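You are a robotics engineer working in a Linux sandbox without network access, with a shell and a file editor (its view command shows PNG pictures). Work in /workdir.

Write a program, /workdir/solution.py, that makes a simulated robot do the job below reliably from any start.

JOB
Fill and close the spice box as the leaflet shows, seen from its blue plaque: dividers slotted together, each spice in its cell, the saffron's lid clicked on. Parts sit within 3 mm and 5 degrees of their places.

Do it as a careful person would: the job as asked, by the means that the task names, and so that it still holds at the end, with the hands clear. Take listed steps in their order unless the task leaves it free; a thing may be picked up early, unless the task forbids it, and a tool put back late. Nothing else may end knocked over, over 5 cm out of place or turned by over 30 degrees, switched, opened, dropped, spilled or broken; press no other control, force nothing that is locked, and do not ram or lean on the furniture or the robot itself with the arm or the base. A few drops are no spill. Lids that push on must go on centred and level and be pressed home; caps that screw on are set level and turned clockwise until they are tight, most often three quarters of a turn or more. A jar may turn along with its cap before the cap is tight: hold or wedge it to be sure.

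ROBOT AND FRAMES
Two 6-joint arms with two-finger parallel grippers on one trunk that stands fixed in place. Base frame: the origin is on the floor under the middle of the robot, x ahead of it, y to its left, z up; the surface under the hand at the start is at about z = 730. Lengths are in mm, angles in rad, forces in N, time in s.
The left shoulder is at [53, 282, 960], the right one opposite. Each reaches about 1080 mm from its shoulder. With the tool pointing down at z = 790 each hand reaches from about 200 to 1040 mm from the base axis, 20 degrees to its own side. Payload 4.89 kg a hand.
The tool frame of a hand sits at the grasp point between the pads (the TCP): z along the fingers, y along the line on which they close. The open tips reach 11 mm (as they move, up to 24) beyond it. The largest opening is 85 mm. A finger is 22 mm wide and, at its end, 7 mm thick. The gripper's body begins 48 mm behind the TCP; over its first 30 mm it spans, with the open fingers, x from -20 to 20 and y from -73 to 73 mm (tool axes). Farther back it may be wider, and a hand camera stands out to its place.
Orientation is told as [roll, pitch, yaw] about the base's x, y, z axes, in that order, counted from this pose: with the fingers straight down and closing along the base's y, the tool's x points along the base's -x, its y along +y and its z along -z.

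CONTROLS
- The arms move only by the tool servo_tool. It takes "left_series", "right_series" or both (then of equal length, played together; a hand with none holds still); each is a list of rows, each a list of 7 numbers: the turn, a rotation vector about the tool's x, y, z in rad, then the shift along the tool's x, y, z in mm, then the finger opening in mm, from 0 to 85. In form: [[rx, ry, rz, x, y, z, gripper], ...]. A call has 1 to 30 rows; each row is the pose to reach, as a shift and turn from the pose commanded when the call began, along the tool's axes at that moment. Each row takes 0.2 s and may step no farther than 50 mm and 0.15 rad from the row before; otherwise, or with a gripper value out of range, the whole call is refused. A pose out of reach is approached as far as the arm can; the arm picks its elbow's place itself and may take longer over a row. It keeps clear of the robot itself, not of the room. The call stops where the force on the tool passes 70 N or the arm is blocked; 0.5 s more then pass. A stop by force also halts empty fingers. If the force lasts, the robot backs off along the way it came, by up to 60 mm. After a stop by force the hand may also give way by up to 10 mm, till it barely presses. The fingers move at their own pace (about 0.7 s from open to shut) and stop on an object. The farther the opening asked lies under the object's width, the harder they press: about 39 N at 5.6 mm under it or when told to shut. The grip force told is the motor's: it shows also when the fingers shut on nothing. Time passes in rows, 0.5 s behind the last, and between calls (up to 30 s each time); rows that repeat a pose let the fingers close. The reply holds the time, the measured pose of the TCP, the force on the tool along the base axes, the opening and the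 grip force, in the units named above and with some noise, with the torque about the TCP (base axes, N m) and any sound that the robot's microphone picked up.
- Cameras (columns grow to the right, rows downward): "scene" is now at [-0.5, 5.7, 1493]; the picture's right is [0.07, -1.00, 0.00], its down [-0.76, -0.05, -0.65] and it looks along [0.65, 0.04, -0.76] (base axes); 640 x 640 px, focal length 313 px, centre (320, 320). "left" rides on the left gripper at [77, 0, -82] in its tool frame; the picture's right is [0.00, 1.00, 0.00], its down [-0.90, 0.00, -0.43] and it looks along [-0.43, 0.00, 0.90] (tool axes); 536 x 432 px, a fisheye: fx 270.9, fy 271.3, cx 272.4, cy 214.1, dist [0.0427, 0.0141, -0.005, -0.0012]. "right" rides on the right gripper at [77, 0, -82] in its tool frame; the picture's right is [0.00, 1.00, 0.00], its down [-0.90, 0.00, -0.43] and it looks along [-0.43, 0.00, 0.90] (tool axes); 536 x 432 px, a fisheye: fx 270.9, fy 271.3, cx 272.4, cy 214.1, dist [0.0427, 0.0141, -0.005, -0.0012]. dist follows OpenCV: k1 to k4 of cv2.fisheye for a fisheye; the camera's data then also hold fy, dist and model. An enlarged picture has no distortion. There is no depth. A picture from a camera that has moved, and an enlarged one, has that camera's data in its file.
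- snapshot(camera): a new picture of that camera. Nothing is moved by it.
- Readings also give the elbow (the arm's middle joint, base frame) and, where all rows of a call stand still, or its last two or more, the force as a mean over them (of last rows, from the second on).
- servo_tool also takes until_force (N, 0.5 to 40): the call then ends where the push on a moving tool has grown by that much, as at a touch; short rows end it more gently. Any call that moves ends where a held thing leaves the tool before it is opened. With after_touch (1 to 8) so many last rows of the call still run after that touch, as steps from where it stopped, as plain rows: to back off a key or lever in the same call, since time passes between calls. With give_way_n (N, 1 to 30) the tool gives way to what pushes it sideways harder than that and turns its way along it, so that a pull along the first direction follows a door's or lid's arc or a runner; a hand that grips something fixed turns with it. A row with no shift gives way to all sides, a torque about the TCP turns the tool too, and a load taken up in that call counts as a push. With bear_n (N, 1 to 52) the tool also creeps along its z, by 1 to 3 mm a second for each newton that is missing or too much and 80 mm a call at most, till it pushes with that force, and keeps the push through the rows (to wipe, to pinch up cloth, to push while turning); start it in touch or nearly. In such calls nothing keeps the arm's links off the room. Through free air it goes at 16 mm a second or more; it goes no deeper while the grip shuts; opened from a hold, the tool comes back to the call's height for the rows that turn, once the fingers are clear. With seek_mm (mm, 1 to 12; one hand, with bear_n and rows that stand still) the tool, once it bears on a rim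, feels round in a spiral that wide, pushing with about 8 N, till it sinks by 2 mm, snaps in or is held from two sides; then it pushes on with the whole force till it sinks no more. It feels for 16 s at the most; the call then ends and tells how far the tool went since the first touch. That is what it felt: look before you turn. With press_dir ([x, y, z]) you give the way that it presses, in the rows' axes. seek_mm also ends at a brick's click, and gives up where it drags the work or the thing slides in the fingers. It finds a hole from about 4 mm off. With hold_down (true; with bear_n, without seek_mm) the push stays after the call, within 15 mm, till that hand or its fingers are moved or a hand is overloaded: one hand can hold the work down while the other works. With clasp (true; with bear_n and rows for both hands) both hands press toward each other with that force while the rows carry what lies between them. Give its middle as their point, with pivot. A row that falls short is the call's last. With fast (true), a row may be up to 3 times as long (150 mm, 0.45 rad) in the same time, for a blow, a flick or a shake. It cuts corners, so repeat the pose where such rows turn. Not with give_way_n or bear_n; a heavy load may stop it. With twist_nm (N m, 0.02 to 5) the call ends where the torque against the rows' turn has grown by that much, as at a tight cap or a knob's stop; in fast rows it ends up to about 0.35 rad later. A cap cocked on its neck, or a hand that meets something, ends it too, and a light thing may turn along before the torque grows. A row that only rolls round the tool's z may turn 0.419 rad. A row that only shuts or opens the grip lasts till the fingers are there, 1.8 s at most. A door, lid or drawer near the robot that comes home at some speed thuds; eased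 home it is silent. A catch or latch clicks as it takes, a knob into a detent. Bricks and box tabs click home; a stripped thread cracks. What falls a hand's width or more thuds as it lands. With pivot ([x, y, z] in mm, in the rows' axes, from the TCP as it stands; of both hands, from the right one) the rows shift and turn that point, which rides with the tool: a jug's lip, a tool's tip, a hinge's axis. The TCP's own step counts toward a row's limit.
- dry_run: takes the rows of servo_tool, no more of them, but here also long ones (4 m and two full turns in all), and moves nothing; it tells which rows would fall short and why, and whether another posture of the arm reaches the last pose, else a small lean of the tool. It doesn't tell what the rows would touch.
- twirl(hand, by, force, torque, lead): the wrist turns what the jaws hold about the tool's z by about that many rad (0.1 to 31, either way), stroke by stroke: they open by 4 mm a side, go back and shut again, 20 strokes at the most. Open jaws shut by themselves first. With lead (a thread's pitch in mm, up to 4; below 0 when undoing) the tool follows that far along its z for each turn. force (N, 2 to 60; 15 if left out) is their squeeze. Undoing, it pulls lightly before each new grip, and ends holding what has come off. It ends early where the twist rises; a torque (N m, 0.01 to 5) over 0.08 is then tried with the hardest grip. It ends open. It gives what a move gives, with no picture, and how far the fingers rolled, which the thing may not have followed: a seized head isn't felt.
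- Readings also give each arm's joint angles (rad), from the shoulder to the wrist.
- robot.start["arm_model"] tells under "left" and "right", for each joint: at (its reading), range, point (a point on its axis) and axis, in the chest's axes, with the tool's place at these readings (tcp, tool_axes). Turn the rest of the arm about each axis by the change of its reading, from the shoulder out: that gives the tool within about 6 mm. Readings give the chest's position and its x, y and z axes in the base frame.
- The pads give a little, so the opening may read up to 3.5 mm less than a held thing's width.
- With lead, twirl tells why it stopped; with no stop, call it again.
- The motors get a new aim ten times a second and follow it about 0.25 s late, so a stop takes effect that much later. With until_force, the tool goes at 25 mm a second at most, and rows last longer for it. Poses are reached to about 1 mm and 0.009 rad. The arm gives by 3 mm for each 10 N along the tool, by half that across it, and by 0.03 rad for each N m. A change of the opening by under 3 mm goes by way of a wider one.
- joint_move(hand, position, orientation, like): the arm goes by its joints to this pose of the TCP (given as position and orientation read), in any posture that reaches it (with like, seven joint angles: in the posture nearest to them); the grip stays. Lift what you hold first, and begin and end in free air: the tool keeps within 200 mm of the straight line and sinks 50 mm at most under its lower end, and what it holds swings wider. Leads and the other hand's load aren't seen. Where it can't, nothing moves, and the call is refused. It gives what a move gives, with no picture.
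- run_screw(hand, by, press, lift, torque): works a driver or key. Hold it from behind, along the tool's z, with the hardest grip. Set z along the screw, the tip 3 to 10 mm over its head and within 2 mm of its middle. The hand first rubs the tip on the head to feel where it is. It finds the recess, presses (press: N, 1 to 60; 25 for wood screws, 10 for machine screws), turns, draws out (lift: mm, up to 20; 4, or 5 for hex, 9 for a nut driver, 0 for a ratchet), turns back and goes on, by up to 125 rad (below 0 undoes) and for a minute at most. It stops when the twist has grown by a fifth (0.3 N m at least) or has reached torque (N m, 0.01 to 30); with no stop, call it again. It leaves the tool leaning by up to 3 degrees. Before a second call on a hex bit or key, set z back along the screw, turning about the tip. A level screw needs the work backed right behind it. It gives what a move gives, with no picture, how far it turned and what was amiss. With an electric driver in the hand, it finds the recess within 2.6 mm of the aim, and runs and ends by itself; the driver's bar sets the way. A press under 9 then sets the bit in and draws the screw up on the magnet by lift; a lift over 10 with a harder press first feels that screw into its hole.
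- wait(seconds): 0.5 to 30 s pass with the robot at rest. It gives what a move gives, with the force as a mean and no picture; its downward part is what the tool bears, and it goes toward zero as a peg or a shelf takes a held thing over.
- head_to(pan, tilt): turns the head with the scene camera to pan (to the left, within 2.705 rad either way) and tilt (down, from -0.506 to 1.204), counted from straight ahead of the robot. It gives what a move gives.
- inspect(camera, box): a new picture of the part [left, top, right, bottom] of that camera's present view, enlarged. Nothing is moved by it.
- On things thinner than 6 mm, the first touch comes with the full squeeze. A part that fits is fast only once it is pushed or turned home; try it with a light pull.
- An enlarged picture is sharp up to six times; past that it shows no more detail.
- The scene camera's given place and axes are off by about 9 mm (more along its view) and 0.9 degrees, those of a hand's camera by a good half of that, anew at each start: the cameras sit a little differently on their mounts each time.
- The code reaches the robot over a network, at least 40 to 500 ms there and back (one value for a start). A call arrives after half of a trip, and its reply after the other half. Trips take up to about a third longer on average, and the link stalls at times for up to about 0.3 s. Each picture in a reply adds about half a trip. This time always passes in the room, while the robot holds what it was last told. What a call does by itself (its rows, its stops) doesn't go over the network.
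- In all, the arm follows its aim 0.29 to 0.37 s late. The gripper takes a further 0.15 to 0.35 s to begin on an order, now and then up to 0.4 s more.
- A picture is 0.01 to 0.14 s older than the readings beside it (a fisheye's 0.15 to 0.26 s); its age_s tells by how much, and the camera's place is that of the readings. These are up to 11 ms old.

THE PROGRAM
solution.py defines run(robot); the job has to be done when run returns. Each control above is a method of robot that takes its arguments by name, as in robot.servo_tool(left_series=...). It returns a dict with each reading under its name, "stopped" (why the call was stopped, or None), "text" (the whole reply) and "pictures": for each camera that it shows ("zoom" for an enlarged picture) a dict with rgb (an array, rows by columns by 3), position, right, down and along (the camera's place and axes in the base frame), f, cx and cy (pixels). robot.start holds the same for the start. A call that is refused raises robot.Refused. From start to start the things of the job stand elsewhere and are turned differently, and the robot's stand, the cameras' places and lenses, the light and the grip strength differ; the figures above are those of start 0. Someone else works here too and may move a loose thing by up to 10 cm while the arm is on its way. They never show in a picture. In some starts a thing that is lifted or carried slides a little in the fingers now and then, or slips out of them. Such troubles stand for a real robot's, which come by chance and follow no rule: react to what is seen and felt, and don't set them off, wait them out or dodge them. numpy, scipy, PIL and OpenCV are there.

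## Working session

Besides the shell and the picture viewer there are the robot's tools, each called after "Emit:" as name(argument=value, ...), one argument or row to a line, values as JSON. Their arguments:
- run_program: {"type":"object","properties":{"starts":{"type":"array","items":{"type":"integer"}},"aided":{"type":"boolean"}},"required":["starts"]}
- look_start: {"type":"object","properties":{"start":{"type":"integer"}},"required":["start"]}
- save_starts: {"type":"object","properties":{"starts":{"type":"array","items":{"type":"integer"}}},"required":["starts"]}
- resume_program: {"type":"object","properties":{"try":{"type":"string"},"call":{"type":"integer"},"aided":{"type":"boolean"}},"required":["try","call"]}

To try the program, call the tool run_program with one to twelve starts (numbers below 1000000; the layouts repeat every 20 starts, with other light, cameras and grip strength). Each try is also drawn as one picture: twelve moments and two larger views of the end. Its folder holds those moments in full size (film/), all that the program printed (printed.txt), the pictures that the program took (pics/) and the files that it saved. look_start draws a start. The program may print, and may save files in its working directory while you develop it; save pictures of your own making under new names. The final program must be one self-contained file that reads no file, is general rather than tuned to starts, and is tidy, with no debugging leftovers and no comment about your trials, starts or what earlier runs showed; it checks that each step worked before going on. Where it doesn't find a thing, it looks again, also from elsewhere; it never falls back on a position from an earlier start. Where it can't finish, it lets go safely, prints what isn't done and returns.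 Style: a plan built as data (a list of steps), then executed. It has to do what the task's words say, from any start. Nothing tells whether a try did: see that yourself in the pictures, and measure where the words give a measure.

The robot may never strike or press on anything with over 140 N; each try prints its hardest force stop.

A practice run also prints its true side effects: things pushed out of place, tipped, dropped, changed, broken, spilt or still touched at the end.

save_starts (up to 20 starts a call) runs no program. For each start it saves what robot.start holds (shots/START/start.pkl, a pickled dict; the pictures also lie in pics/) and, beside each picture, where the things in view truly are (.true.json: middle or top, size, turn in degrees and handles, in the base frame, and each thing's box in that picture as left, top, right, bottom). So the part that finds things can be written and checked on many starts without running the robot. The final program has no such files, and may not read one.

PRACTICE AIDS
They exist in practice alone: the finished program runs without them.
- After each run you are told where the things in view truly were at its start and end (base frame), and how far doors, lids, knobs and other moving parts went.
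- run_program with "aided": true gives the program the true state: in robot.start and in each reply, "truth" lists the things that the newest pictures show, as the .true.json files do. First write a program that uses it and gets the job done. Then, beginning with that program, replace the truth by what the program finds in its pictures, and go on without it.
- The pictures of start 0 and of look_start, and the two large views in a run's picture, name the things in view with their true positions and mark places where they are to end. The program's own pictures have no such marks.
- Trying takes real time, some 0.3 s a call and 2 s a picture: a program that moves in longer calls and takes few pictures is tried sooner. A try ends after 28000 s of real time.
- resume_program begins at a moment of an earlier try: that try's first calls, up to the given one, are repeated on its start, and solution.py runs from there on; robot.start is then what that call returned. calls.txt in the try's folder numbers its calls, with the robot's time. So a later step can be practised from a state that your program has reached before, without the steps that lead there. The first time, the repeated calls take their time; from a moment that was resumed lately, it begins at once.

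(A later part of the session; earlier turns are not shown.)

```bash
cd /workdir && ls -la . src dev && cat src/a_head.py src/b_view.py
```

```text
.:
total 72
drwxr-xr-x  9 agent agent  4096 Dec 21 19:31 .
drwxr-xr-x 22 root  root   4096 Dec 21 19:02 ..
drwxr-xr-x  2 agent agent  4096 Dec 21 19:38 dev
drwxr-xr-x  2 agent agent  4096 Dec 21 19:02 pics
drwxr-xr-x 23 agent agent  4096 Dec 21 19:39 runs
drwxr-xr-x 22 agent agent  4096 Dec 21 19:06 shots
-rw-r--r--  1 agent agent 35310 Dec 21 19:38 solution.py
drwxr-xr-x  2 agent agent  4096 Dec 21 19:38 src
drwxr-xr-x  3 agent agent  4096 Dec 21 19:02 start0
drwxr-xr-x  2 agent agent  4096 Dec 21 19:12 tmp

dev:
total 52
drwxr-xr-x 2 agent agent 4096 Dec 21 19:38 .
drwxr-xr-x 9 agent agent 4096 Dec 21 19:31 ..
-rw-r--r-- 1 agent agent 2529 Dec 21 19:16 ba0.py
-rw-r--r-- 1 agent agent 2725 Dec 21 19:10 base.py
-rw-r--r-- 1 agent agent  405 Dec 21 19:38 build.py
-rw-r--r-- 1 agent agent 1615 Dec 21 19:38 harness.py
-rw-r--r-- 1 agent agent  513 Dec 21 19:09 leaf.py
-rw-r--r-- 1 agent agent  993 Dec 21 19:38 lib.py
-rw-r--r-- 1 agent agent  512 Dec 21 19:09 mont.py
-rw-r--r-- 1 agent agent 1743 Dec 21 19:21 rect.py
-rw-r--r-- 1 agent agent 1593 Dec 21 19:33 t_coarse.py
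-rw-r--r-- 1 agent agent 1221 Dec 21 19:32 t_col.py
-rw-r--r-- 1 agent agent  592 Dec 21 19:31 t_ortho.py

src:
total 52
drwxr-xr-x 2 agent agent  4096 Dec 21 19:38 .
drwxr-xr-x 9 agent agent  4096 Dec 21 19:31 ..
-rw-r--r-- 1 agent agent  2266 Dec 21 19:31 a_head.py
-rw-r--r-- 1 agent agent  8791 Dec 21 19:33 b_view.py
-rw-r--r-- 1 agent agent 10538 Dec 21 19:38 c_find.py
-rw-r--r-- 1 agent agent  6015 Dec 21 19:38 d_hand.py
-rw-r--r-- 1 agent agent  6085 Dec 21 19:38 e_job.py
"""Fill and close the masala box with two arms, guided by the hand cameras and by touch.

Lengths are in mm, angles in rad, forces in N.  The left hand fits the dividers and the
box lid, the right hand the cups and the saffron's lid.  PLAN, at the end, lists the steps.
"""
import cv2
import numpy as np
from scipy.ndimage import gaussian_filter1d, map_coordinates, maximum_filter
from scipy.optimize import least_squares, linear_sum_assignment
from scipy.spatial.transform import Rotation

# ---------------------------------------------------------------- the parts

TABLE = 730.0
BOX_HALF, BOX_WALL = 99.3, TABLE + 30.7
LIP_HALF, BOX_TOP = 93.7, TABLE + 37.0
BOX_FLOOR = TABLE + 7.0
PLAQUE_HALF = 26.0
GROOVE, CELL = 29.4, 59.1
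DIVIDER_HALF, DIVIDER_THICK, DIVIDER_HIGH = 89.4, 5.0, 30.0
RACK_TOP, RACK_PITCH = TABLE + 35.0, 30.0
CUP_RADIUS, CUP_RIM, CUP_HIGH = 24.3, 23.7, 46.0
CAP_RADIUS, CAP_HIGH = 27.0, 12.0
LID_HALF, LID_HIGH, KNOB_HIGH, KNOB_RADIUS = 99.3, 34.0, 62.0, 11.0

# ---------------------------------------------------------------- geometry

UP = np.array([0.0, 0.0, 1.0])
TOOL_DOWN = np.diag([-1.0, 1.0, -1.0])
CAMERA_AT = np.array([77.0, 0.0, -82.0])
CAMERA_AXES = Rotation.from_matrix(
    np.array([[0, 1, 0], [-0.9022, 0, -0.4314], [-0.4314, 0, 0.9022]]).T).as_matrix()


def turn(vector):
    return Rotation.from_rotvec(vector).as_matrix()


def turn_vector(matrix):
    return Rotation.from_matrix(matrix).as_rotvec()


def tool_axes(yaw, pitch=0.0, roll=0.0):
    return Rotation.from_euler("xyz", [roll, pitch, yaw]).as_matrix() @ TOOL_DOWN


def heading(angle):
    return np.array([np.cos(angle), np.sin(angle), 0.0])


def wrap(angle, period=2 * np.pi):
    return (angle + period / 2) % period - period / 2


def at_height(place, z):
    return np.array([place[0], place[1], z])


def apart(a, b):
    return float(np.hypot(a[0] - b[0], a[1] - b[1]))


def unit(vectors):
    return vectors / np.maximum(np.linalg.norm(vectors, axis=-1, keepdims=True), 1e-9)


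def ramp(value, zero, one):
    return np.clip((value - zero) / (one - zero), 0.0, 1.0)


def fingertip(opening):
    """How far the fingertips reach beyond the TCP."""
    return float(np.interp(opening, [0, 25, 50, 62, 72, 85], [24.2, 23.8, 21.0, 18.6, 15.8, 11.0]))


# ---------------------------------------------------------------- pictures

class View:
    """A hand camera's picture with the poses of the tool and of the camera."""

    def __init__(self, picture, opening, mount):
        self.picture, self.opening = picture, opening
        self.rgb = picture["rgb"].astype(np.float32)
        given = np.stack([picture["right"], picture["down"], picture["along"]], 1)
        self.given_axes = Rotation.from_matrix(given).as_matrix()
        self.tool_axes = self.given_axes @ CAMERA_AXES.T
        self.set_mount(mount)
        pixels = self.rgb[::4, ::4].reshape(-1, 3)
        light = pixels.min(1)
        self.white = np.median(pixels[light >= np.percentile(light, 75)], 0) + 1.0

    def set_mount(self, mount):
        """mount: the camera's shift and turn on the hand, then the table's offset in height."""
        given_at = np.asarray(self.picture["position"], float) - mount[6] * UP
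        self.tool_at = given_at - self.tool_axes @ CAMERA_AT
        self.at = given_at + self.given_axes @ mount[:3]
        self.axes = self.given_axes @ turn(mount[3:6])

    def project(self, points):
        lens = self.picture
        ray = (points - self.at) @ self.axes
        if "dist" in lens:
            side = np.maximum(np.hypot(ray[..., 0], ray[..., 1]), 1e-9)
            angle = np.minimum(np.arctan2(side, ray[..., 2]), 1.5)
            scale = angle * np.polyval([*lens["dist"][::-1], 1.0], angle ** 2) / side
        else:
            scale = 1.0 / np.maximum(ray[..., 2], 1e-3)
        focal = np.array([lens["f"], lens.get("fy", lens["f"])])
        return ray[..., :2] * scale[..., None] * focal + [lens["cx"], lens["cy"]]

    def sees(self, points, margin=2.0):
        """Which points lie in the picture and are not behind the gripper."""
        pixel = self.project(points)
        rows, columns = self.rgb.shape[:2]
        seen = ((pixel > 3) & (pixel < [columns - 4, rows - 4])).all(-1)
        if "dist" in self.picture:
            seen &= np.linalg.norm(pixel - [columns / 2, rows / 2], axis=-1) < 285
        eye = (self.at - self.tool_at) @ self.tool_axes
        ray = (points - self.at) @ self.tool_axes
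        for x in (13.0, 0.0, -13.0):
            share = (x - eye[0]) / np.minimum(ray[..., 0], -1e-6)
            side = np.abs(eye[1] + share * ray[..., 1]) - self.opening / 2
            back = fingertip(self.opening) - (eye[2] + share * ray[..., 2])
            finger = (back > -margin) & (side > -margin) & (side < 9 + margin + 0.6 * back)
            seen &= ~((share < 1) & (finger | (back > 38)))
        return seen

    def colours(self, points):
        pixel = self.project(points).astype(np.float32).reshape(-1, points.shape[-2], 2)
        found = cv2.remap(self.rgb, pixel[..., 0], pixel[..., 1], cv2.INTER_LINEAR,
                          borderMode=cv2.BORDER_REPLICATE)
        return found.reshape(points.shape) / self.white


class Grid:
    """A level patch of points, onto which pictures are laid as seen from straight above."""

    def __init__(self, middle, half, z, step):
        half = np.broadcast_to(half, 2)
        xs, ys = (middle[k] + np.arange(-half[k], half[k] + step / 2, step) for k in (0, 1))
        self.points = np.stack([*np.meshgrid(xs, ys, indexing="ij"),
                                np.full((len(xs), len(ys)), z)], -1)
        self.step = step

    def blend(self, views, feature, margin=6.0):
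        """The weighted mean of a feature over the views, and the sum of the weights."""
        total, weights = 0.0, 0.0
        for view in views:
            steep = -unit(self.points - view.at)[..., 2]
            weight = (view.sees(self.points, margin) * steep ** 6).astype(np.float32)
            value = feature(view.colours(self.points))
            total = total + value * (weight if value.ndim == 2 else weight[..., None])
            weights = weights + weight
        safe = np.maximum(weights, 1e-6)
        return total / (safe if total.ndim == 2 else safe[..., None]), weights

    def kernel(self, reach, angle=0.0):
        """Coordinates along and across a heading, over a square that reaches so far."""
        steps = int(reach / self.step)
        x, y = np.mgrid[-steps:steps + 1, -steps:steps + 1] * self.step
        return x * np.cos(angle) + y * np.sin(angle), y * np.cos(angle) - x * np.sin(angle)

    def peaks(self, score, spacing, least, most):
        size = int(spacing / self.step) | 1
        found = np.argwhere((score == maximum_filter(score, size)) & (score > least))
        return sorted(map(tuple, found), key=lambda cell: -score[cell])[:most]


def average(image, mask):
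    """The mean of an image under a mask laid on each of its cells."""
    kernel = mask.astype(np.float32) / np.abs(mask).sum()
    return cv2.filter2D(image.astype(np.float32), -1, kernel, borderType=cv2.BORDER_CONSTANT)


def brightness(colour):
    return colour.mean(-1)


def warmth(colour):
    return (colour[..., 0] - colour[..., 2]) / (colour[..., 0] + colour[..., 2] + 0.1)


def shade(colour):
    """Red against green, green against blue and brightness, each as a logarithm."""
    logs = np.log(colour + 0.05)
    return np.stack([logs[..., 0] - logs[..., 1], logs[..., 1] - logs[..., 2],
                     np.log(brightness(colour) + 0.05)], -1)


def red_wood(colour):
    red, yellow, light = np.moveaxis(shade(colour), -1, 0)
    return ramp(red, 0.06, 0.16) * ramp(red - yellow, -0.04, 0.04) * ramp(light, -0.1, -0.3)


def off_wood(colour):
    """Rises from wood to the table, whether that is lit or in shadow."""
    return np.clip(colour[..., 2], 0.3, 0.6) - np.clip(warmth(colour), 0.04, 0.2)


def blueness(colour):
    return ramp((colour[..., 2] - colour[..., 0]) / (colour[..., 2] + colour[..., 0] + 0.1), 0.12, 0.28)


def find_edges(view, points, along, outward, reach, feature, blur=0.7):
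    """Seek the steepest rise of a feature across an outline, within reach (mm) of each point.

    Gives the pixels found, the outline's normals in the picture and the heights of the rises.
    """
    pixel = view.project(points)
    tangent = unit(view.project(points + along) - pixel)
    normal = tangent[:, ::-1] * [-1, 1]
    per_mm = ((view.project(points + outward) - pixel) * normal).sum(1)
    normal *= np.sign(per_mm)[:, None]
    scale = np.median(view.picture["f"] / np.linalg.norm(points - view.at, axis=1))
    reach = max(reach * scale, 1.5)
    offsets = np.arange(-reach - 4 * blur, reach + 4 * blur, 0.25)
    spots = (pixel[:, None, None] + offsets[:, None, None] * normal[:, None, None]
             + np.array([-1.0, 0.0, 1.0])[:, None] * tangent[:, None, None])
    colour = np.stack([map_coordinates(view.rgb[..., k], [spots[..., 1], spots[..., 0]], order=1,
                                       mode="nearest") for k in range(3)], -1).mean(2) / view.white
    slope = gaussian_filter1d(feature(colour), 4 * blur, axis=1, order=1, mode="nearest") * 10 * blur
    best = np.where(np.abs(offsets) <= reach, slope, -np.inf).argmax(1)
    before, peak, after = (slope[np.arange(len(best)), best + k] for k in (-1, 0, 1))
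    true_peak = (peak >= before) & (peak >= after)
    shift = offsets[best] + 0.125 * (before - after) / np.minimum(before - 2 * peak + after, -1e-9) * true_peak
    return pixel + shift[:, None] * normal, normal, peak * true_peak


def fit_outline(views, outline, start, passes, prior=None):
    """Fit the parameters of a model to edges in the pictures.

    outline(view, parameters) gives points, their tangents and their outward normals; passes lists
    (reach, feature, least rise).  Gives the parameters and, for each view, which points were
    in sight and which of them lie on an edge.
    """
    values = np.array(start, float)
    for reach, feature, least in passes:
        found = []
        for view in views:
            points, along, outward = outline(view, values)
            pixel, normal, rise = find_edges(view, points, along, outward, reach, feature)
            seen = view.sees(points)
            found.append((pixel, normal, seen, seen & (rise > least)))

        def misses(trial):
            return [((view.project(outline(view, trial)[0]) - pixel) * normal).sum(1)
                    for view, (pixel, normal, _, _) in zip(views, found)]

        def residuals(trial):
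            used = [miss[edge] for miss, (_, _, _, edge) in zip(misses(trial), found)]
            return np.concatenate(used + [prior(trial) if prior else 1e-3 * (trial - start)])

        values = least_squares(residuals, values, loss="cauchy", f_scale=0.4 * max(reach, 1.0),
                               x_scale="jac", max_nfev=25).x
    return values, [(seen, edge & (np.abs(miss) < 0.9))
                    for miss, (_, _, seen, edge) in zip(misses(values), found)]
```

```bash
cd /workdir && cat src/c_find.py src/d_hand.py
```

```text
# ---------------------------------------------------------------- finding the parts

SPICE_SHADES = {
    "turmeric": (0.25, 1.22, -0.27), "chilli": (0.94, 0.13, -0.70), "cumin": (0.25, 0.35, -0.81),
    "cardamom": (-0.25, 0.59, -0.60), "saffron": (0.69, 0.71, -0.41), "salt": (0.0, 0.0, 0.14),
    "nigella": (0.01, -0.03, -1.12), "rose": (0.61, -0.28, -0.26), "sumac": (0.43, -0.33, -0.88),
}
CAP_SHADE = (0.61, 0.77, -0.40)
BOX_PROFILE = ((BOX_HALF, 0.3), (BOX_HALF, BOX_WALL - TABLE), (LIP_HALF, BOX_TOP - TABLE))
LID_PROFILE = ((LID_HALF, 0.3), (LID_HALF, LID_HIGH))
WOOD_PASSES = ((7.0, off_wood, 0.08), (3.0, off_wood, 0.08), (1.2, brightness, 0.06), (0.8, brightness, 0.06))


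def square_outline(view, foot, axes, profile, gap=0.0):
    """The silhouette of a square, stepped part; gap leaves out the middle of the side at -x."""
    eye = (view.at - foot) @ axes
    spread = np.linspace(-88, 88, 36)
    points, along, outward = [], [], []
    for side in range(4):
        normal, tangent = heading(side * np.pi / 2), heading((side + 1) * np.pi / 2)
        half, height = max(profile, key=lambda step: (step[0] - eye @ normal) / (eye[2] - step[1]))
        steps = spread[np.abs(spread) > gap] if side == 2 else spread
        points.append(half * normal + height * UP + steps[:, None] * tangent)
        along.append(np.tile(tangent, (len(steps), 1)))
        outward.append(np.tile(normal, (len(steps), 1)))
    points, along, outward = (np.concatenate(part) @ axes.T for part in (points, along, outward))
    return foot + points, along, outward


def box_outline(view, box):
    return square_outline(view, at_height(box, TABLE), turn(box[2] * UP), BOX_PROFILE, PLAQUE_HALF + 8)


def lid_outline(view, lid):
    return square_outline(view, at_height(lid, TABLE), turn(lid[2] * UP), LID_PROFILE)


def support(marks):
    """The share of an outline's visible points that lie on an edge."""
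    return sum(edge.sum() for _, edge in marks) / max(sum(seen.sum() for seen, _ in marks), 1)


def find_square(views, middle, half, is_lid):
    """Roughly where the box or its lid is, as x, y and yaw (of any of its sides); else None."""
    grid = Grid(middle, np.add(half, 140), BOX_WALL, 3.0)
    wood, weight = grid.blend(views, red_wood)
    seen = weight > 0.003
    best, best_yaw = np.full(wood.shape, -1.0), np.zeros(wood.shape)
    for yaw in np.radians(np.arange(0, 90, 3)):
        ring = np.maximum(*np.abs(grid.kernel(160, yaw)))
        rim, around, inside = (
            average(wood * seen, mask) / np.maximum(average(seen, mask), 0.55)
            for mask in ((ring > 86) & (ring < 99), (ring > 104) & (ring < 116), (ring > 30) & (ring < 70)))
        score = rim - 0.7 * around - (ramp(inside, 0.1, 0.4) if is_lid else ramp(inside, 0.25, 0.05))
        best_yaw[score > best] = yaw
        best = np.maximum(best, score)
    for cell in grid.peaks(best, 100, 0.45, 1):
        return np.array([*grid.points[cell][:2], best_yaw[cell]])
    return None


def face_plaque(views, box):
    """The box with its yaw set to the gaze of someone in front of the plaque; None if unclear."""
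    blue = []
    for quarter in range(4):
        ahead, left = heading(box[2] + quarter * np.pi / 2), heading(box[2] + (quarter + 1) * np.pi / 2)
        depth, side = np.meshgrid(np.arange(88.0, 112.0), np.arange(-20.0, 21.0, 4), indexing="ij")
        points = at_height(box, BOX_WALL) - depth[..., None] * ahead + side[..., None] * left
        blue.append(sum((blueness(view.colours(points)) * view.sees(points)).mean(1).sum() for view in views))
    second, first = np.argsort(blue)[-2:]
    if blue[first] < 1.5 or blue[second] > 0.4 * blue[first]:
        return None
    return np.array([box[0], box[1], wrap(box[2] + first * np.pi / 2)])


def pale_wood(colour):
    red, yellow, light = np.moveaxis(shade(colour), -1, 0)
    return ramp(yellow, 0.08, 0.2) * ramp(red - yellow, 0.1, 0.0) * ramp(light, -0.85, -0.45)


def darkness(colour):
    return ramp(brightness(colour), 0.62, 0.3)


def find_rack(views, middle, half):
    """Roughly where the full rack is: x, y and the heading from its dark to its pale dividers."""
    grid = Grid(middle, np.add(half, 120), RACK_TOP, 2.0)
    pale, dark, filled = (grid.blend(views, feature)[0] for feature in (
        pale_wood, darkness, lambda colour: np.maximum(darkness(colour), ramp(warmth(colour), 0.05, 0.12))))
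    best, best_yaw = np.full(pale.shape, -1.0), np.zeros(pale.shape)
    for yaw in np.radians(np.arange(0, 180, 3)):
        across, along = grid.kernel(130, yaw)
        bar = np.abs(along) < DIVIDER_HALF
        ends = (np.abs(np.abs(along) - DIVIDER_HALF - 14) < 6) & (np.abs(across) < 50)
        clutter = average(filled, ends)
        for way in (1, -1):
            def near(slots, way=way, across=across, bar=bar):
                return bar & (np.min([np.abs(way * across - RACK_PITCH * k) for k in slots], 0) < 3.5)
            ridges = average(pale, near((0.5, 1.5)) * 3.0 - near((0.0, 1.0, 2.0)) * 2.0) * 2
            score = np.minimum(ridges, 0.5) + 0.5 * average(dark, near((-0.5, -1.5))) - 0.5 * clutter
            best_yaw[score > best] = yaw + (way < 0) * np.pi
            best = np.maximum(best, score)
    for cell in grid.peaks(best, 100, 0.3, 1):
        return np.array([*grid.points[cell][:2], wrap(best_yaw[cell])])
    return None


def roundness(views, grid, radius):
    """For each cell, how well the pictures show a circle of this radius around it (up to 1)."""
    x, y = grid.kernel(radius + 4)
    ring = np.exp(-0.5 * ((np.hypot(x, y) - radius) / 1.3) ** 2)
    angle = 2 * np.arctan2(y, x)
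    total, weights = 0.0, 1e-3
    for view in views:
        seen = view.sees(grid.points, 4.0)
        image = cv2.GaussianBlur(np.sqrt(view.colours(grid.points)).astype(np.float32), (0, 0), 0.7)
        down, right = (np.gradient(image, grid.step, axis=k) for k in (0, 1))
        xx, yy, xy = (cv2.GaussianBlur((a * b).sum(-1), (0, 0), 0.8)
                      for a, b in ((down, down), (right, right), (down, right)))
        energy = (xx + yy + 0.018 ** 2) / np.maximum(seen, 1e-6)
        score = (average((xx - yy) / energy, ring * np.cos(angle))
                 + average(2 * xy / energy, ring * np.sin(angle))) * 2 / np.pi
        weight = (average(seen, ring) > 0.97) * unit(grid.points - view.at)[..., 2] ** 4
        total, weights = total + score * weight, weights + weight
    return total / weights


def disc_shade(views, place):
    """The shade of the disc at a place, from the view that looks most steeply on it."""
    points = Grid(place, 11, place[2], 2.0).points
    clear = [view for view in views if view.sees(points).all()]
    if not clear:
        return np.full(3, 9.0)
    view = min(clear, key=lambda view: unit(place - view.at)[2])
    return shade(np.median(view.colours(points).reshape(-1, 3), 0))


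def shade_gap(seen, wanted):
    return float(np.linalg.norm(np.subtract(seen, wanted) * [1.0, 1.0, 0.45]))


def find_discs(views, middle, half, z, radius, least=0.3):
    """Round things at one height: a list of (place, shade, roundness), the roundest first."""
    grid = Grid(middle, np.add(half, radius + 6), z, 1.25)
    score = roundness(views, grid, radius)
    return [(grid.points[cell], disc_shade(views, grid.points[cell]), score[cell])
            for cell in grid.peaks(score, 60, least, 30)]


def circle_outline(middle, axes, radius):
    angles = np.linspace(0, 2 * np.pi, 72, endpoint=False)
    outward = np.stack([np.cos(angles), np.sin(angles), 0 * angles], 1) @ axes.T
    return middle + radius * outward, np.cross(axes[:, 2], outward), outward


def unlike(colour):
    """A feature that rises away from a colour."""
    root = np.sqrt(colour)
    return lambda other: np.linalg.norm(np.sqrt(other) - root, axis=-1)


def disc_passes(view, middle):
    feature = unlike(np.median(view.colours(Grid(middle, 12, middle[2], 2.0).points).reshape(-1, 3), 0))
    return (2.5, feature, 0.03), (1.2, feature, 0.03), (0.8, feature, 0.03)


def divider_outline(top, axes):
    """The edges of a divider's upper face, which runs along the x of its axes."""
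    steps = np.concatenate([np.linspace(-87, -35, 14), np.linspace(-24, 24, 12), np.linspace(35, 87, 14)])
    x, y = np.eye(3)[:2]
    points, along, outward = [], [], []
    for way in (1, -1):
        points += [step * x + way * DIVIDER_THICK / 2 * y for step in steps]
        along += [x] * len(steps)
        outward += [way * y] * len(steps)
    for way in (1, -1):
        points += [way * DIVIDER_HALF * x + step * y for step in np.linspace(-1.2, 1.2, 5)]
        along += [y] * 5
        outward += [way * x] * 5
    return top + np.array(points) @ axes.T, np.array(along) @ axes.T, np.array(outward) @ axes.T


def find_divider(view, guess, z, reach=11.0):
    """A standing divider near a guess (x, y, yaw) and its colour, from a view along it; or None."""
    steps, offsets = np.arange(-84.0, 85.0, 2.0), np.arange(-reach - 4, reach + 4.1, 0.25)
    best = (0.0, None)
    for yaw in guess[2] + np.radians(np.arange(-6, 6.1, 0.5)):
        along, across = heading(yaw), heading(yaw + np.pi / 2)
        points = at_height(guess, z) + steps[:, None, None] * along + offsets[:, None] * across
        slope = gaussian_filter1d(np.sqrt(view.colours(points)), 2.0, axis=1, order=1)
        rise = np.minimum(np.linalg.norm(slope, axis=-1) * view.sees(points), 0.012).mean(0) / 0.012
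        width = int(round(DIVIDER_THICK / 0.25))
        pair = np.sqrt(rise[:-width] * rise[width:])
        if pair.max() > best[0]:
            best = (pair.max(), yaw, at_height(guess, z) + (offsets[pair.argmax()] + DIVIDER_THICK / 2) * across)
    dbg('divider pair', best)
    if best[0] < 0.4:
        return None
    _, yaw, middle = best
    steps = np.arange(-120.0, 120.1, 0.5)
    line = view.colours(middle + steps[:, None] * heading(yaw))
    colour = np.median(line[np.abs(steps) < 70], 0)
    alike = ramp(unlike(colour)(line), 0.25, 0.1) - 0.5
    length = int(4 * DIVIDER_HALF) | 1
    middle = middle + steps[np.convolve(alike, np.ones(length), "same").argmax()] * heading(yaw)
    feature = unlike(colour)
    place, marks = fit_outline([view], lambda _, p: divider_outline(at_height(p, z), turn(p[2] * UP)),
                               [*middle[:2], yaw], ((2.0, feature, 0.02), (0.8, feature, 0.02)))
    dbg('divider fit', place, support(marks), marks[0][1][-10:].sum(), shade(colour))
    if support(marks) < 0.5 or marks[0][1][-10:].sum() < 4:
        return None
    return place, colour


# ---------------------------------------------------------------- the hands

class Trouble(Exception):
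    """A step did not come out as it should."""


def pose(place, yaw, pitch=0.0, roll=0.0):
    return np.array([*place[:3], yaw, pitch, roll], float)


def shifted(start, x=0.0, y=0.0, z=0.0):
    return start + [x, y, z, 0, 0, 0]


class Hand:
    """One arm.  A pose is (x, y, z, yaw, pitch, roll), in the frame that its camera measures in."""

    def __init__(self, robot, side):
        self.robot, self.side = robot, side
        self.lens = robot.start["pictures"][side]
        self.mount, self.offset = np.zeros(7), np.zeros(3)
        self.note(robot.start)
        self.ordered, self.grip = self.reading.copy(), min(self.opening, 85.0)

    def note(self, reply):
        self.reply = reply
        self.reading = np.array([*reply[f"{self.side}_position"], *reply[f"{self.side}_orientation"][::-1]])
        self.opening = reply[f"{self.side}_width"]
        self.force = np.array(reply[f"{self.side}_contact_force"])
        self.torque = np.array(reply[f"{self.side}_wrist_torque"])

    @property
    def at(self):
        return shifted(self.reading, *self.offset)

    @property
    def aim(self):
        return shifted(self.ordered, *self.offset)

    def play(self, poses, grip=None, **options):
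        """Run through poses, one to a row; gives why the call was stopped, or None."""
        self.grip = self.grip if grip is None else grip
        path = np.array([self.ordered] + [shifted(step, *-self.offset) for step in poses])
        axes = tool_axes(*path[0, 3:])
        rows = [[*turn_vector(axes.T @ tool_axes(*step[3:])), *(step[:3] - path[0, :3]) @ axes, self.grip]
                for step in path[1:]]
        self.note(self.robot.servo_tool(**{f"{self.side}_series": np.array(rows).tolist()}, **options))
        stopped = self.reply["stopped"]
        self.ordered = path[-1]
        if stopped:
            fine = np.linspace(path[:-1], path[1:], 21).reshape(-1, 6)
            self.ordered = fine[np.linalg.norm((fine - self.reading) * [1, 1, 1, 100, 100, 100], axis=1).argmin()]
        elif "bear_n" in options:
            self.ordered = self.ordered.copy()
            self.ordered[2] = self.reading[2]
        if np.linalg.norm((self.ordered - self.reading) * [1, 1, 1, 100, 100, 100]) > 6:
            self.ordered = self.reading.copy()
        dbg('   play', self.side, len(poses), options, stopped and stopped[:90], self.at, self.force, self.torque, self.opening, sound(self.reply))
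        return stopped

    def line(self, goal, step, grip=None, rest=3, **options):
        """Go straight to a pose in rows of at most step mm, then rest; gives why it stopped, or None."""
        start = self.aim
        count = max(np.linalg.norm(goal[:3] - start[:3]) / step, np.linalg.norm(goal[3:] - start[3:]) / 0.13)
        shares = np.linspace(0, 1, int(count) + 2)[1:]
        if step > 10 and len(shares) > 1:
            shares = np.concatenate([[shares[0] / 3], shares[:-1], [1 - shares[0] / 3, 1.0]])
        poses = [start + share * (goal - start) for share in shares] + [goal] * rest
        size = 30 if np.abs(goal[3:] - start[3:]).sum() < 2.8 else 20
        for first in range(0, len(poses), size):
            stopped = self.play(poses[first:first + size], grip, **options)
            if stopped:
                return stopped
        return None

    def move(self, goal, step=40.0, grip=None, rest=3):
        stopped = self.line(goal, step, grip, rest)
        if stopped or np.linalg.norm(self.at[:3] - goal[:3]) > 8:
            raise Trouble(f"the {self.side} hand did not get to its place ({stopped})")

    def touch(self, goal, force, step):
        """Go towards a pose until something pushes back; tells whether it did."""
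        stopped = self.line(goal, step, rest=0, until_force=force)
        if stopped and "as much as was asked" not in stopped:
            raise Trouble(f"the {self.side} hand was stopped ({stopped})")
        return bool(stopped)

    def rise(self, z, step=25.0):
        if self.aim[2] < z - 0.5:
            self.move(pose(at_height(self.aim, z), *self.aim[3:]), step, rest=0)

    def travel(self, goal, clear, step=40.0, grip=None):
        """Go to a pose, crossing over at no less than the clear height."""
        self.rise(clear)
        if goal[2] < clear:
            self.move(pose(at_height(goal, clear), *goal[3:]), step, grip, rest=0)
        self.move(goal, step, grip)

    def set_grip(self, opening):
        self.play([self.aim] * 5, opening)

    def look(self, around=None):
        """A picture: the whole view, or the part that holds the given points, enlarged."""
        if around is None:
            picture = self.robot.snapshot(camera=self.side)["pictures"][self.side]
        else:
            axes = tool_axes(*self.reading[3:])
            right, down, along = (axes @ CAMERA_AXES).T
            blind = View({**self.lens, "position": self.reading[:3] + axes @ CAMERA_AT,
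                          "right": right, "down": down, "along": along}, self.opening, self.mount)
            pixels = blind.project(np.reshape(around, (-1, 3)))
            size = np.array(self.lens["rgb"].shape[1::-1])
            low = np.clip(pixels.min(0) - 8, 0, size - 60)
            high = np.clip(pixels.max(0) + 8, low + 50, size - 1)
            picture = self.robot.inspect(camera=self.side, box=[int(v) for v in (*low, *high)])["pictures"]["zoom"]
        view = View(picture, self.opening, self.mount)
        gap = view.tool_at - self.reading[:3] - self.offset
        if np.linalg.norm(gap) < 3:
            self.offset = self.offset + 0.25 * gap
        return view


def camera_over(place, height, yaw, pitch):
    """The pose that puts the camera at a height above a place."""
    return pose(at_height(place, height) - tool_axes(yaw, pitch) @ CAMERA_AT, yaw, pitch)


def cube(middle, half):
    return np.asarray(middle[:3]) + np.array(np.meshgrid(*[[-1, 1]] * 3)).T.reshape(-1, 3) * half
```

```bash
cd /workdir && cat src/e_job.py dev/harness.py dev/build.py dev/lib.py dev/mont.py
```

```text
# ---------------------------------------------------------------- the job

CLEAR = TABLE + 130.0
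PARKED = {"left": pose((470, 470, 1060), 0.0), "right": pose((470, -450, 1060), 0.0)}
CALIBRATION_VIEWS = (  # the camera's shift ahead and its height over the box, the tool's yaw and pitch
    (0, 260, 0.0, 0.3), (0, 230, 1.45, 0.3), (0, 300, 0.7, 0.0), (-130, 250, 0.0, -0.2),
    (0, 190, -0.6, 0.2), (0, 230, -1.45, 0.3))


class Job:
    def __init__(self, robot):
        self.left, self.right = Hand(robot, "left"), Hand(robot, "right")
        self.box = self.rack = self.lid = None
        self.discs = {}


def park(hand):
    hand.travel(PARKED[hand.side], TABLE + 250, grip=85.0)


def scan(hand, spots, height=TABLE + 400):
    views = []
    for spot in spots:
        hand.travel(camera_over(spot, height, 0.0, 0.15), CLEAR, grip=85.0)
        views.append(hand.look())
    return views


def survey(job):
    park(job.right)
    views = scan(job.left, [(450, 290), (620, 290), (790, 290)])
    job.box = find_square(views, (620, 90), (250, 200), False)
    job.lid = find_square(views, (820, 330), (200, 200), True)
    job.rack = find_rack(views, (570, 340), (220, 200))
    dbg('survey', job.box, job.lid, job.rack)


def calibrate(job, hand):
    views = []
    for ahead, height, yaw, pitch in CALIBRATION_VIEWS:
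        hand.travel(camera_over(job.box + [ahead, 0, 0], BOX_WALL + height, yaw, pitch), CLEAR, grip=85.0)
        views.append(hand.look())
        if len(views) == 1:
            job.box = find_square(views, job.box, 60, False)

    def outline(view, values):
        view.set_mount(values[3:])
        return square_outline(view, at_height(values, TABLE), turn(values[2] * UP), BOX_PROFILE, gap)

    spread = np.array([6, 6, 6, 0.012, 0.012, 0.012, 3])
    gap = 0.0
    values, _ = fit_outline(views, outline, [*job.box, *hand.mount], ((15.0, off_wood, 0.08),) + WOOD_PASSES[:2],
                            lambda values: values[3:] / spread)
    values[:3] = face_plaque(views, values[:3])
    gap = PLAQUE_HALF + 8
    values, marks = fit_outline(views, outline, values, WOOD_PASSES[2:], lambda values: 0.3 * values[3:] / spread)
    dbg('calibrate', hand.side, values, [round(support([m]), 2) for m in marks])
    hand.offset = hand.offset + (hand.mount[6] - values[9]) * UP
    job.box, hand.mount = values[:3], values[3:]


def set_up(job):
    survey(job)
    calibrate(job, job.left)
    park(job.left)
    calibrate(job, job.right)
    views = scan(job.right, [(400, -90), (590, -90), (780, -90)])
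    found = find_discs(views, (630, -85), (400, 390), TABLE + CUP_HIGH, CUP_RIM)
    for name, wanted in SPICE_SHADES.items():
        job.discs[name] = [place for place, seen, _ in found if shade_gap(seen, wanted) < 0.25]
    found = find_discs(views, (630, -85), (400, 390), TABLE + CAP_HIGH, CAP_RADIUS)
    job.discs["cap"] = [place for place, seen, _ in found if shade_gap(seen, CAP_SHADE) < 0.25]
    dbg({k: v[:2] for k, v in job.discs.items()})
    park(job.right)


def sight_box(job, view):
    box, marks = fit_outline([view], box_outline, job.box, WOOD_PASSES)
    dbg('box', box, support(marks), marks[0][1].sum())
    job.box = box


def in_tool(view, place, axes):
    return (place - view.tool_at) @ view.tool_axes, view.tool_axes.T @ axes


def tool_for(place, axes, held, near_yaw):
    """The tool's pose that brings a held thing to a place and turn."""
    tool = axes @ held[1].T
    roll, pitch, yaw = Rotation.from_matrix(tool @ TOOL_DOWN).as_euler("xyz")
    return pose(place - tool @ held[0], near_yaw + wrap(yaw - near_yaw), pitch, roll)


def fit_divider(job, slot, across):
    hand = job.left
    guess = np.array([*(at_height(job.rack, 0) + (slot - 1.5) * RACK_PITCH * heading(job.rack[2]))[:2],
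                      wrap(job.rack[2] + np.pi / 2, np.pi)])
    for height in (TABLE + 150, TABLE + 150):
        hand.travel(pose(at_height(guess, height), guess[2]), CLEAR, grip=40.0)
        view = hand.look(at_height(guess, RACK_TOP) + np.outer([-115, 115], heading(guess[2])))
        guess, colour = find_divider(view, guess, RACK_TOP)
    top = at_height(guess, RACK_TOP)
    hand.move(pose(top + 32 * UP, guess[2]), grip=18.0)
    hand.touch(pose(top + 4 * UP, guess[2]), 6, 5)
    hand.set_grip(0.0)
    view = hand.look()
    held = in_tool(view, top, turn(guess[2] * UP))
    dbg('held', held[0], turn_vector(held[1] @ TOOL_DOWN))
    hand.move(pose(at_height(top, TABLE + 110), guess[2]), 15)
    near = lambda: hand.at[:3] + np.array([[100, 0, 4], [10, 0, 4]]) @ tool_axes(*hand.at[3:]).T
    hand.look(near())
    axis = job.box[2] + (np.pi / 2 if slot < 2 else 0.0)
    yaw = wrap(axis, np.pi)

    def goal(z):
        axis = job.box[2] + (np.pi / 2 if slot < 2 else 0.0)
        place = at_height(job.box, z) + across * GROOVE * heading(axis + np.pi / 2)
        return tool_for(place, turn((yaw + wrap(axis - yaw, np.pi)) * UP), held, yaw)

    hand.move(goal(TABLE + 106), 25)
    sight_box(job, hand.look())
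    hand.look(near())
    hand.move(goal(BOX_TOP + DIVIDER_HIGH + 3), 8)
    hand.look(near())
    dbg('goal', goal(BOX_TOP))
    hand.touch(goal(BOX_TOP + DIVIDER_HIGH - 5), 3, 1)
    for attempt in range(4):
        if hand.at[2] < goal(BOX_TOP + DIVIDER_HIGH - 4)[2] or hand.at[2] < goal(BOX_TOP + 10)[2]:
            hand.touch(goal(BOX_TOP + 3), 5, 2) or hand.touch(goal(BOX_TOP - 3), 5, 1)
        dbg('depth', hand.at[2] - goal(BOX_TOP)[2])
        if hand.at[2] < goal(BOX_TOP)[2] + 1.5:
            break
        base = pose(at_height(goal(BOX_TOP), hand.aim[2]), *goal(BOX_TOP)[3:])
        size = 0.6 + 0.3 * attempt
        rows = [base + [*(size * heading(k * np.pi / 3))[:2], 0, 0.006 * np.sin(k * 0.7), 0, 0] for k in range(12)]
        hand.play(rows + [base] * 2, bear_n=3)
    hand.set_grip(14.0)
    hand.rise(CLEAR)
    hand.move(camera_over(job.box, BOX_WALL + 200, 0.0, 0.2), grip=85.0)
    sight_box(job, hand.look())


def run(robot):
    job = Job(robot)
    set_up(job)
    for slot, across in enumerate((1, -1, 1, -1)):
        fit_divider(job, slot, across)


# ---- dev harness
import pickle as _pickle
np.set_printoptions(suppress=True, linewidth=250, precision=2)
_LOG = []


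def _fmt(x):
    if isinstance(x, np.ndarray) and x.ndim == 1 and x.dtype.kind == 'f':
        return '[' + ' '.join(f'{v:.4f}' if abs(v) < 0.1 else f'{v:.3f}' if abs(v) < 4 else f'{v:.2f}' for v in x) + ']'
    if isinstance(x, (float, np.floating)):
        return f'{x:.2f}'
    if isinstance(x, (tuple, list)):
        return '(' + ', '.join(_fmt(v) for v in x) + ')'
    return str(x)


def dbg(*a):
    print(f'#{len(_LOG) - 1}', *[_fmt(x) for x in a], flush=True)


def sound(reply):
    return [l for l in reply['text'].split('\n') if 'sound' in l.lower() or 'heard' in l.lower() or 'click' in l.lower() or 'thud' in l.lower()] or ''


def _strip(r):
    r = dict(r)
    r['pictures'] = {k: {a: b for a, b in p.items() if a != 'rgb'} for k, p in r.get('pictures', {}).items()}
    return r


class _Rec:
    def __init__(self, robot):
        self._r = robot
        self.start = robot.start
        self.Refused = robot.Refused
        _LOG.append(('start', {}, _strip(robot.start)))

    def __getattr__(self, name):
        def call(**kw):
            try:
                r = getattr(self._r, name)(**kw)
            except self.Refused as e:
                _LOG.append((name, kw, str(e)))
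                raise
            _LOG.append((name, kw, _strip(r)))
            return r
        return call


_run = run


def run(robot):
    try:
        _run(_Rec(robot))
    finally:
        if not getattr(robot, 'replay', False):
            _pickle.dump(_LOG, open('log.pkl', 'wb'))
import sys,glob,re
src=''.join(open(f).read() for f in sorted(glob.glob('/workdir/src/*.py')))
if len(sys.argv)>1 and sys.argv[1]=='final':
    src=''.join(l for l in src.splitlines(True) if not l.lstrip().startswith('dbg('))
else:
    src+=open('/workdir/dev/harness.py').read()
    for f in sys.argv[1:]: src+=open(f).read()
compile(src,'solution.py','exec')
open('/workdir/solution.py','w').write(src)
import glob,pickle,numpy as np,cv2
def load(parts='abcd'):
    src=''.join(open(f).read() for f in sorted(glob.glob('/workdir/src/*.py')) if f.split('/')[-1][0] in parts)
    return src
def thing(t,name): return [x for x in t if x['name']==name]
def getlog(d):
    L=pickle.load(open(d+'/log.pkl','rb'));return L
def getpic(d,L,i,cam=None):
    r=L[i][2];k=cam or list(r['pictures'])[0];p=dict(r['pictures'][k])
    p['rgb']=cv2.imread(f'{d}/pics/{i:03d}_{k}.png')[...,::-1].copy();return p
class Replay:
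    replay=True
    class Refused(Exception):pass
    def __init__(s,d):
        s.d=d;s.L=getlog(d);s.i=0;s.start=s.get(0)
    def get(s,i):
        r=dict(s.L[i][2]);r['pictures']={k:getpic(s.d,s.L,i,k) for k in r['pictures']};return r
    def __getattr__(s,name):
        def call(**kw):
            s.i+=1
            if s.i>=len(s.L) or s.L[s.i][0]!=name: raise SystemExit(f'replay diverged at {s.i}: {name}')
            return s.get(s.i)
        return call
def dbg(*a): print(*a)
import sys
from PIL import Image
def mont(files,out,cols=2,scale=1.0):
    ims=[Image.open(f).convert('RGB') for f in files]
    ims=[i.resize((int(i.width*scale),int(i.height*scale)),Image.LANCZOS) for i in ims]
    w=max(i.width for i in ims);h=max(i.height for i in ims)
    W=Image.new('RGB',(w*cols,h*((len(ims)+cols-1)//cols)))
    for k,i in enumerate(ims):W.paste(i,((k%cols)*w,(k//cols)*h))
    W.save(out)
if __name__=='__main__':
    mont(sys.argv[4:],sys.argv[1],int(sys.argv[2]),float(sys.argv[3]))
```

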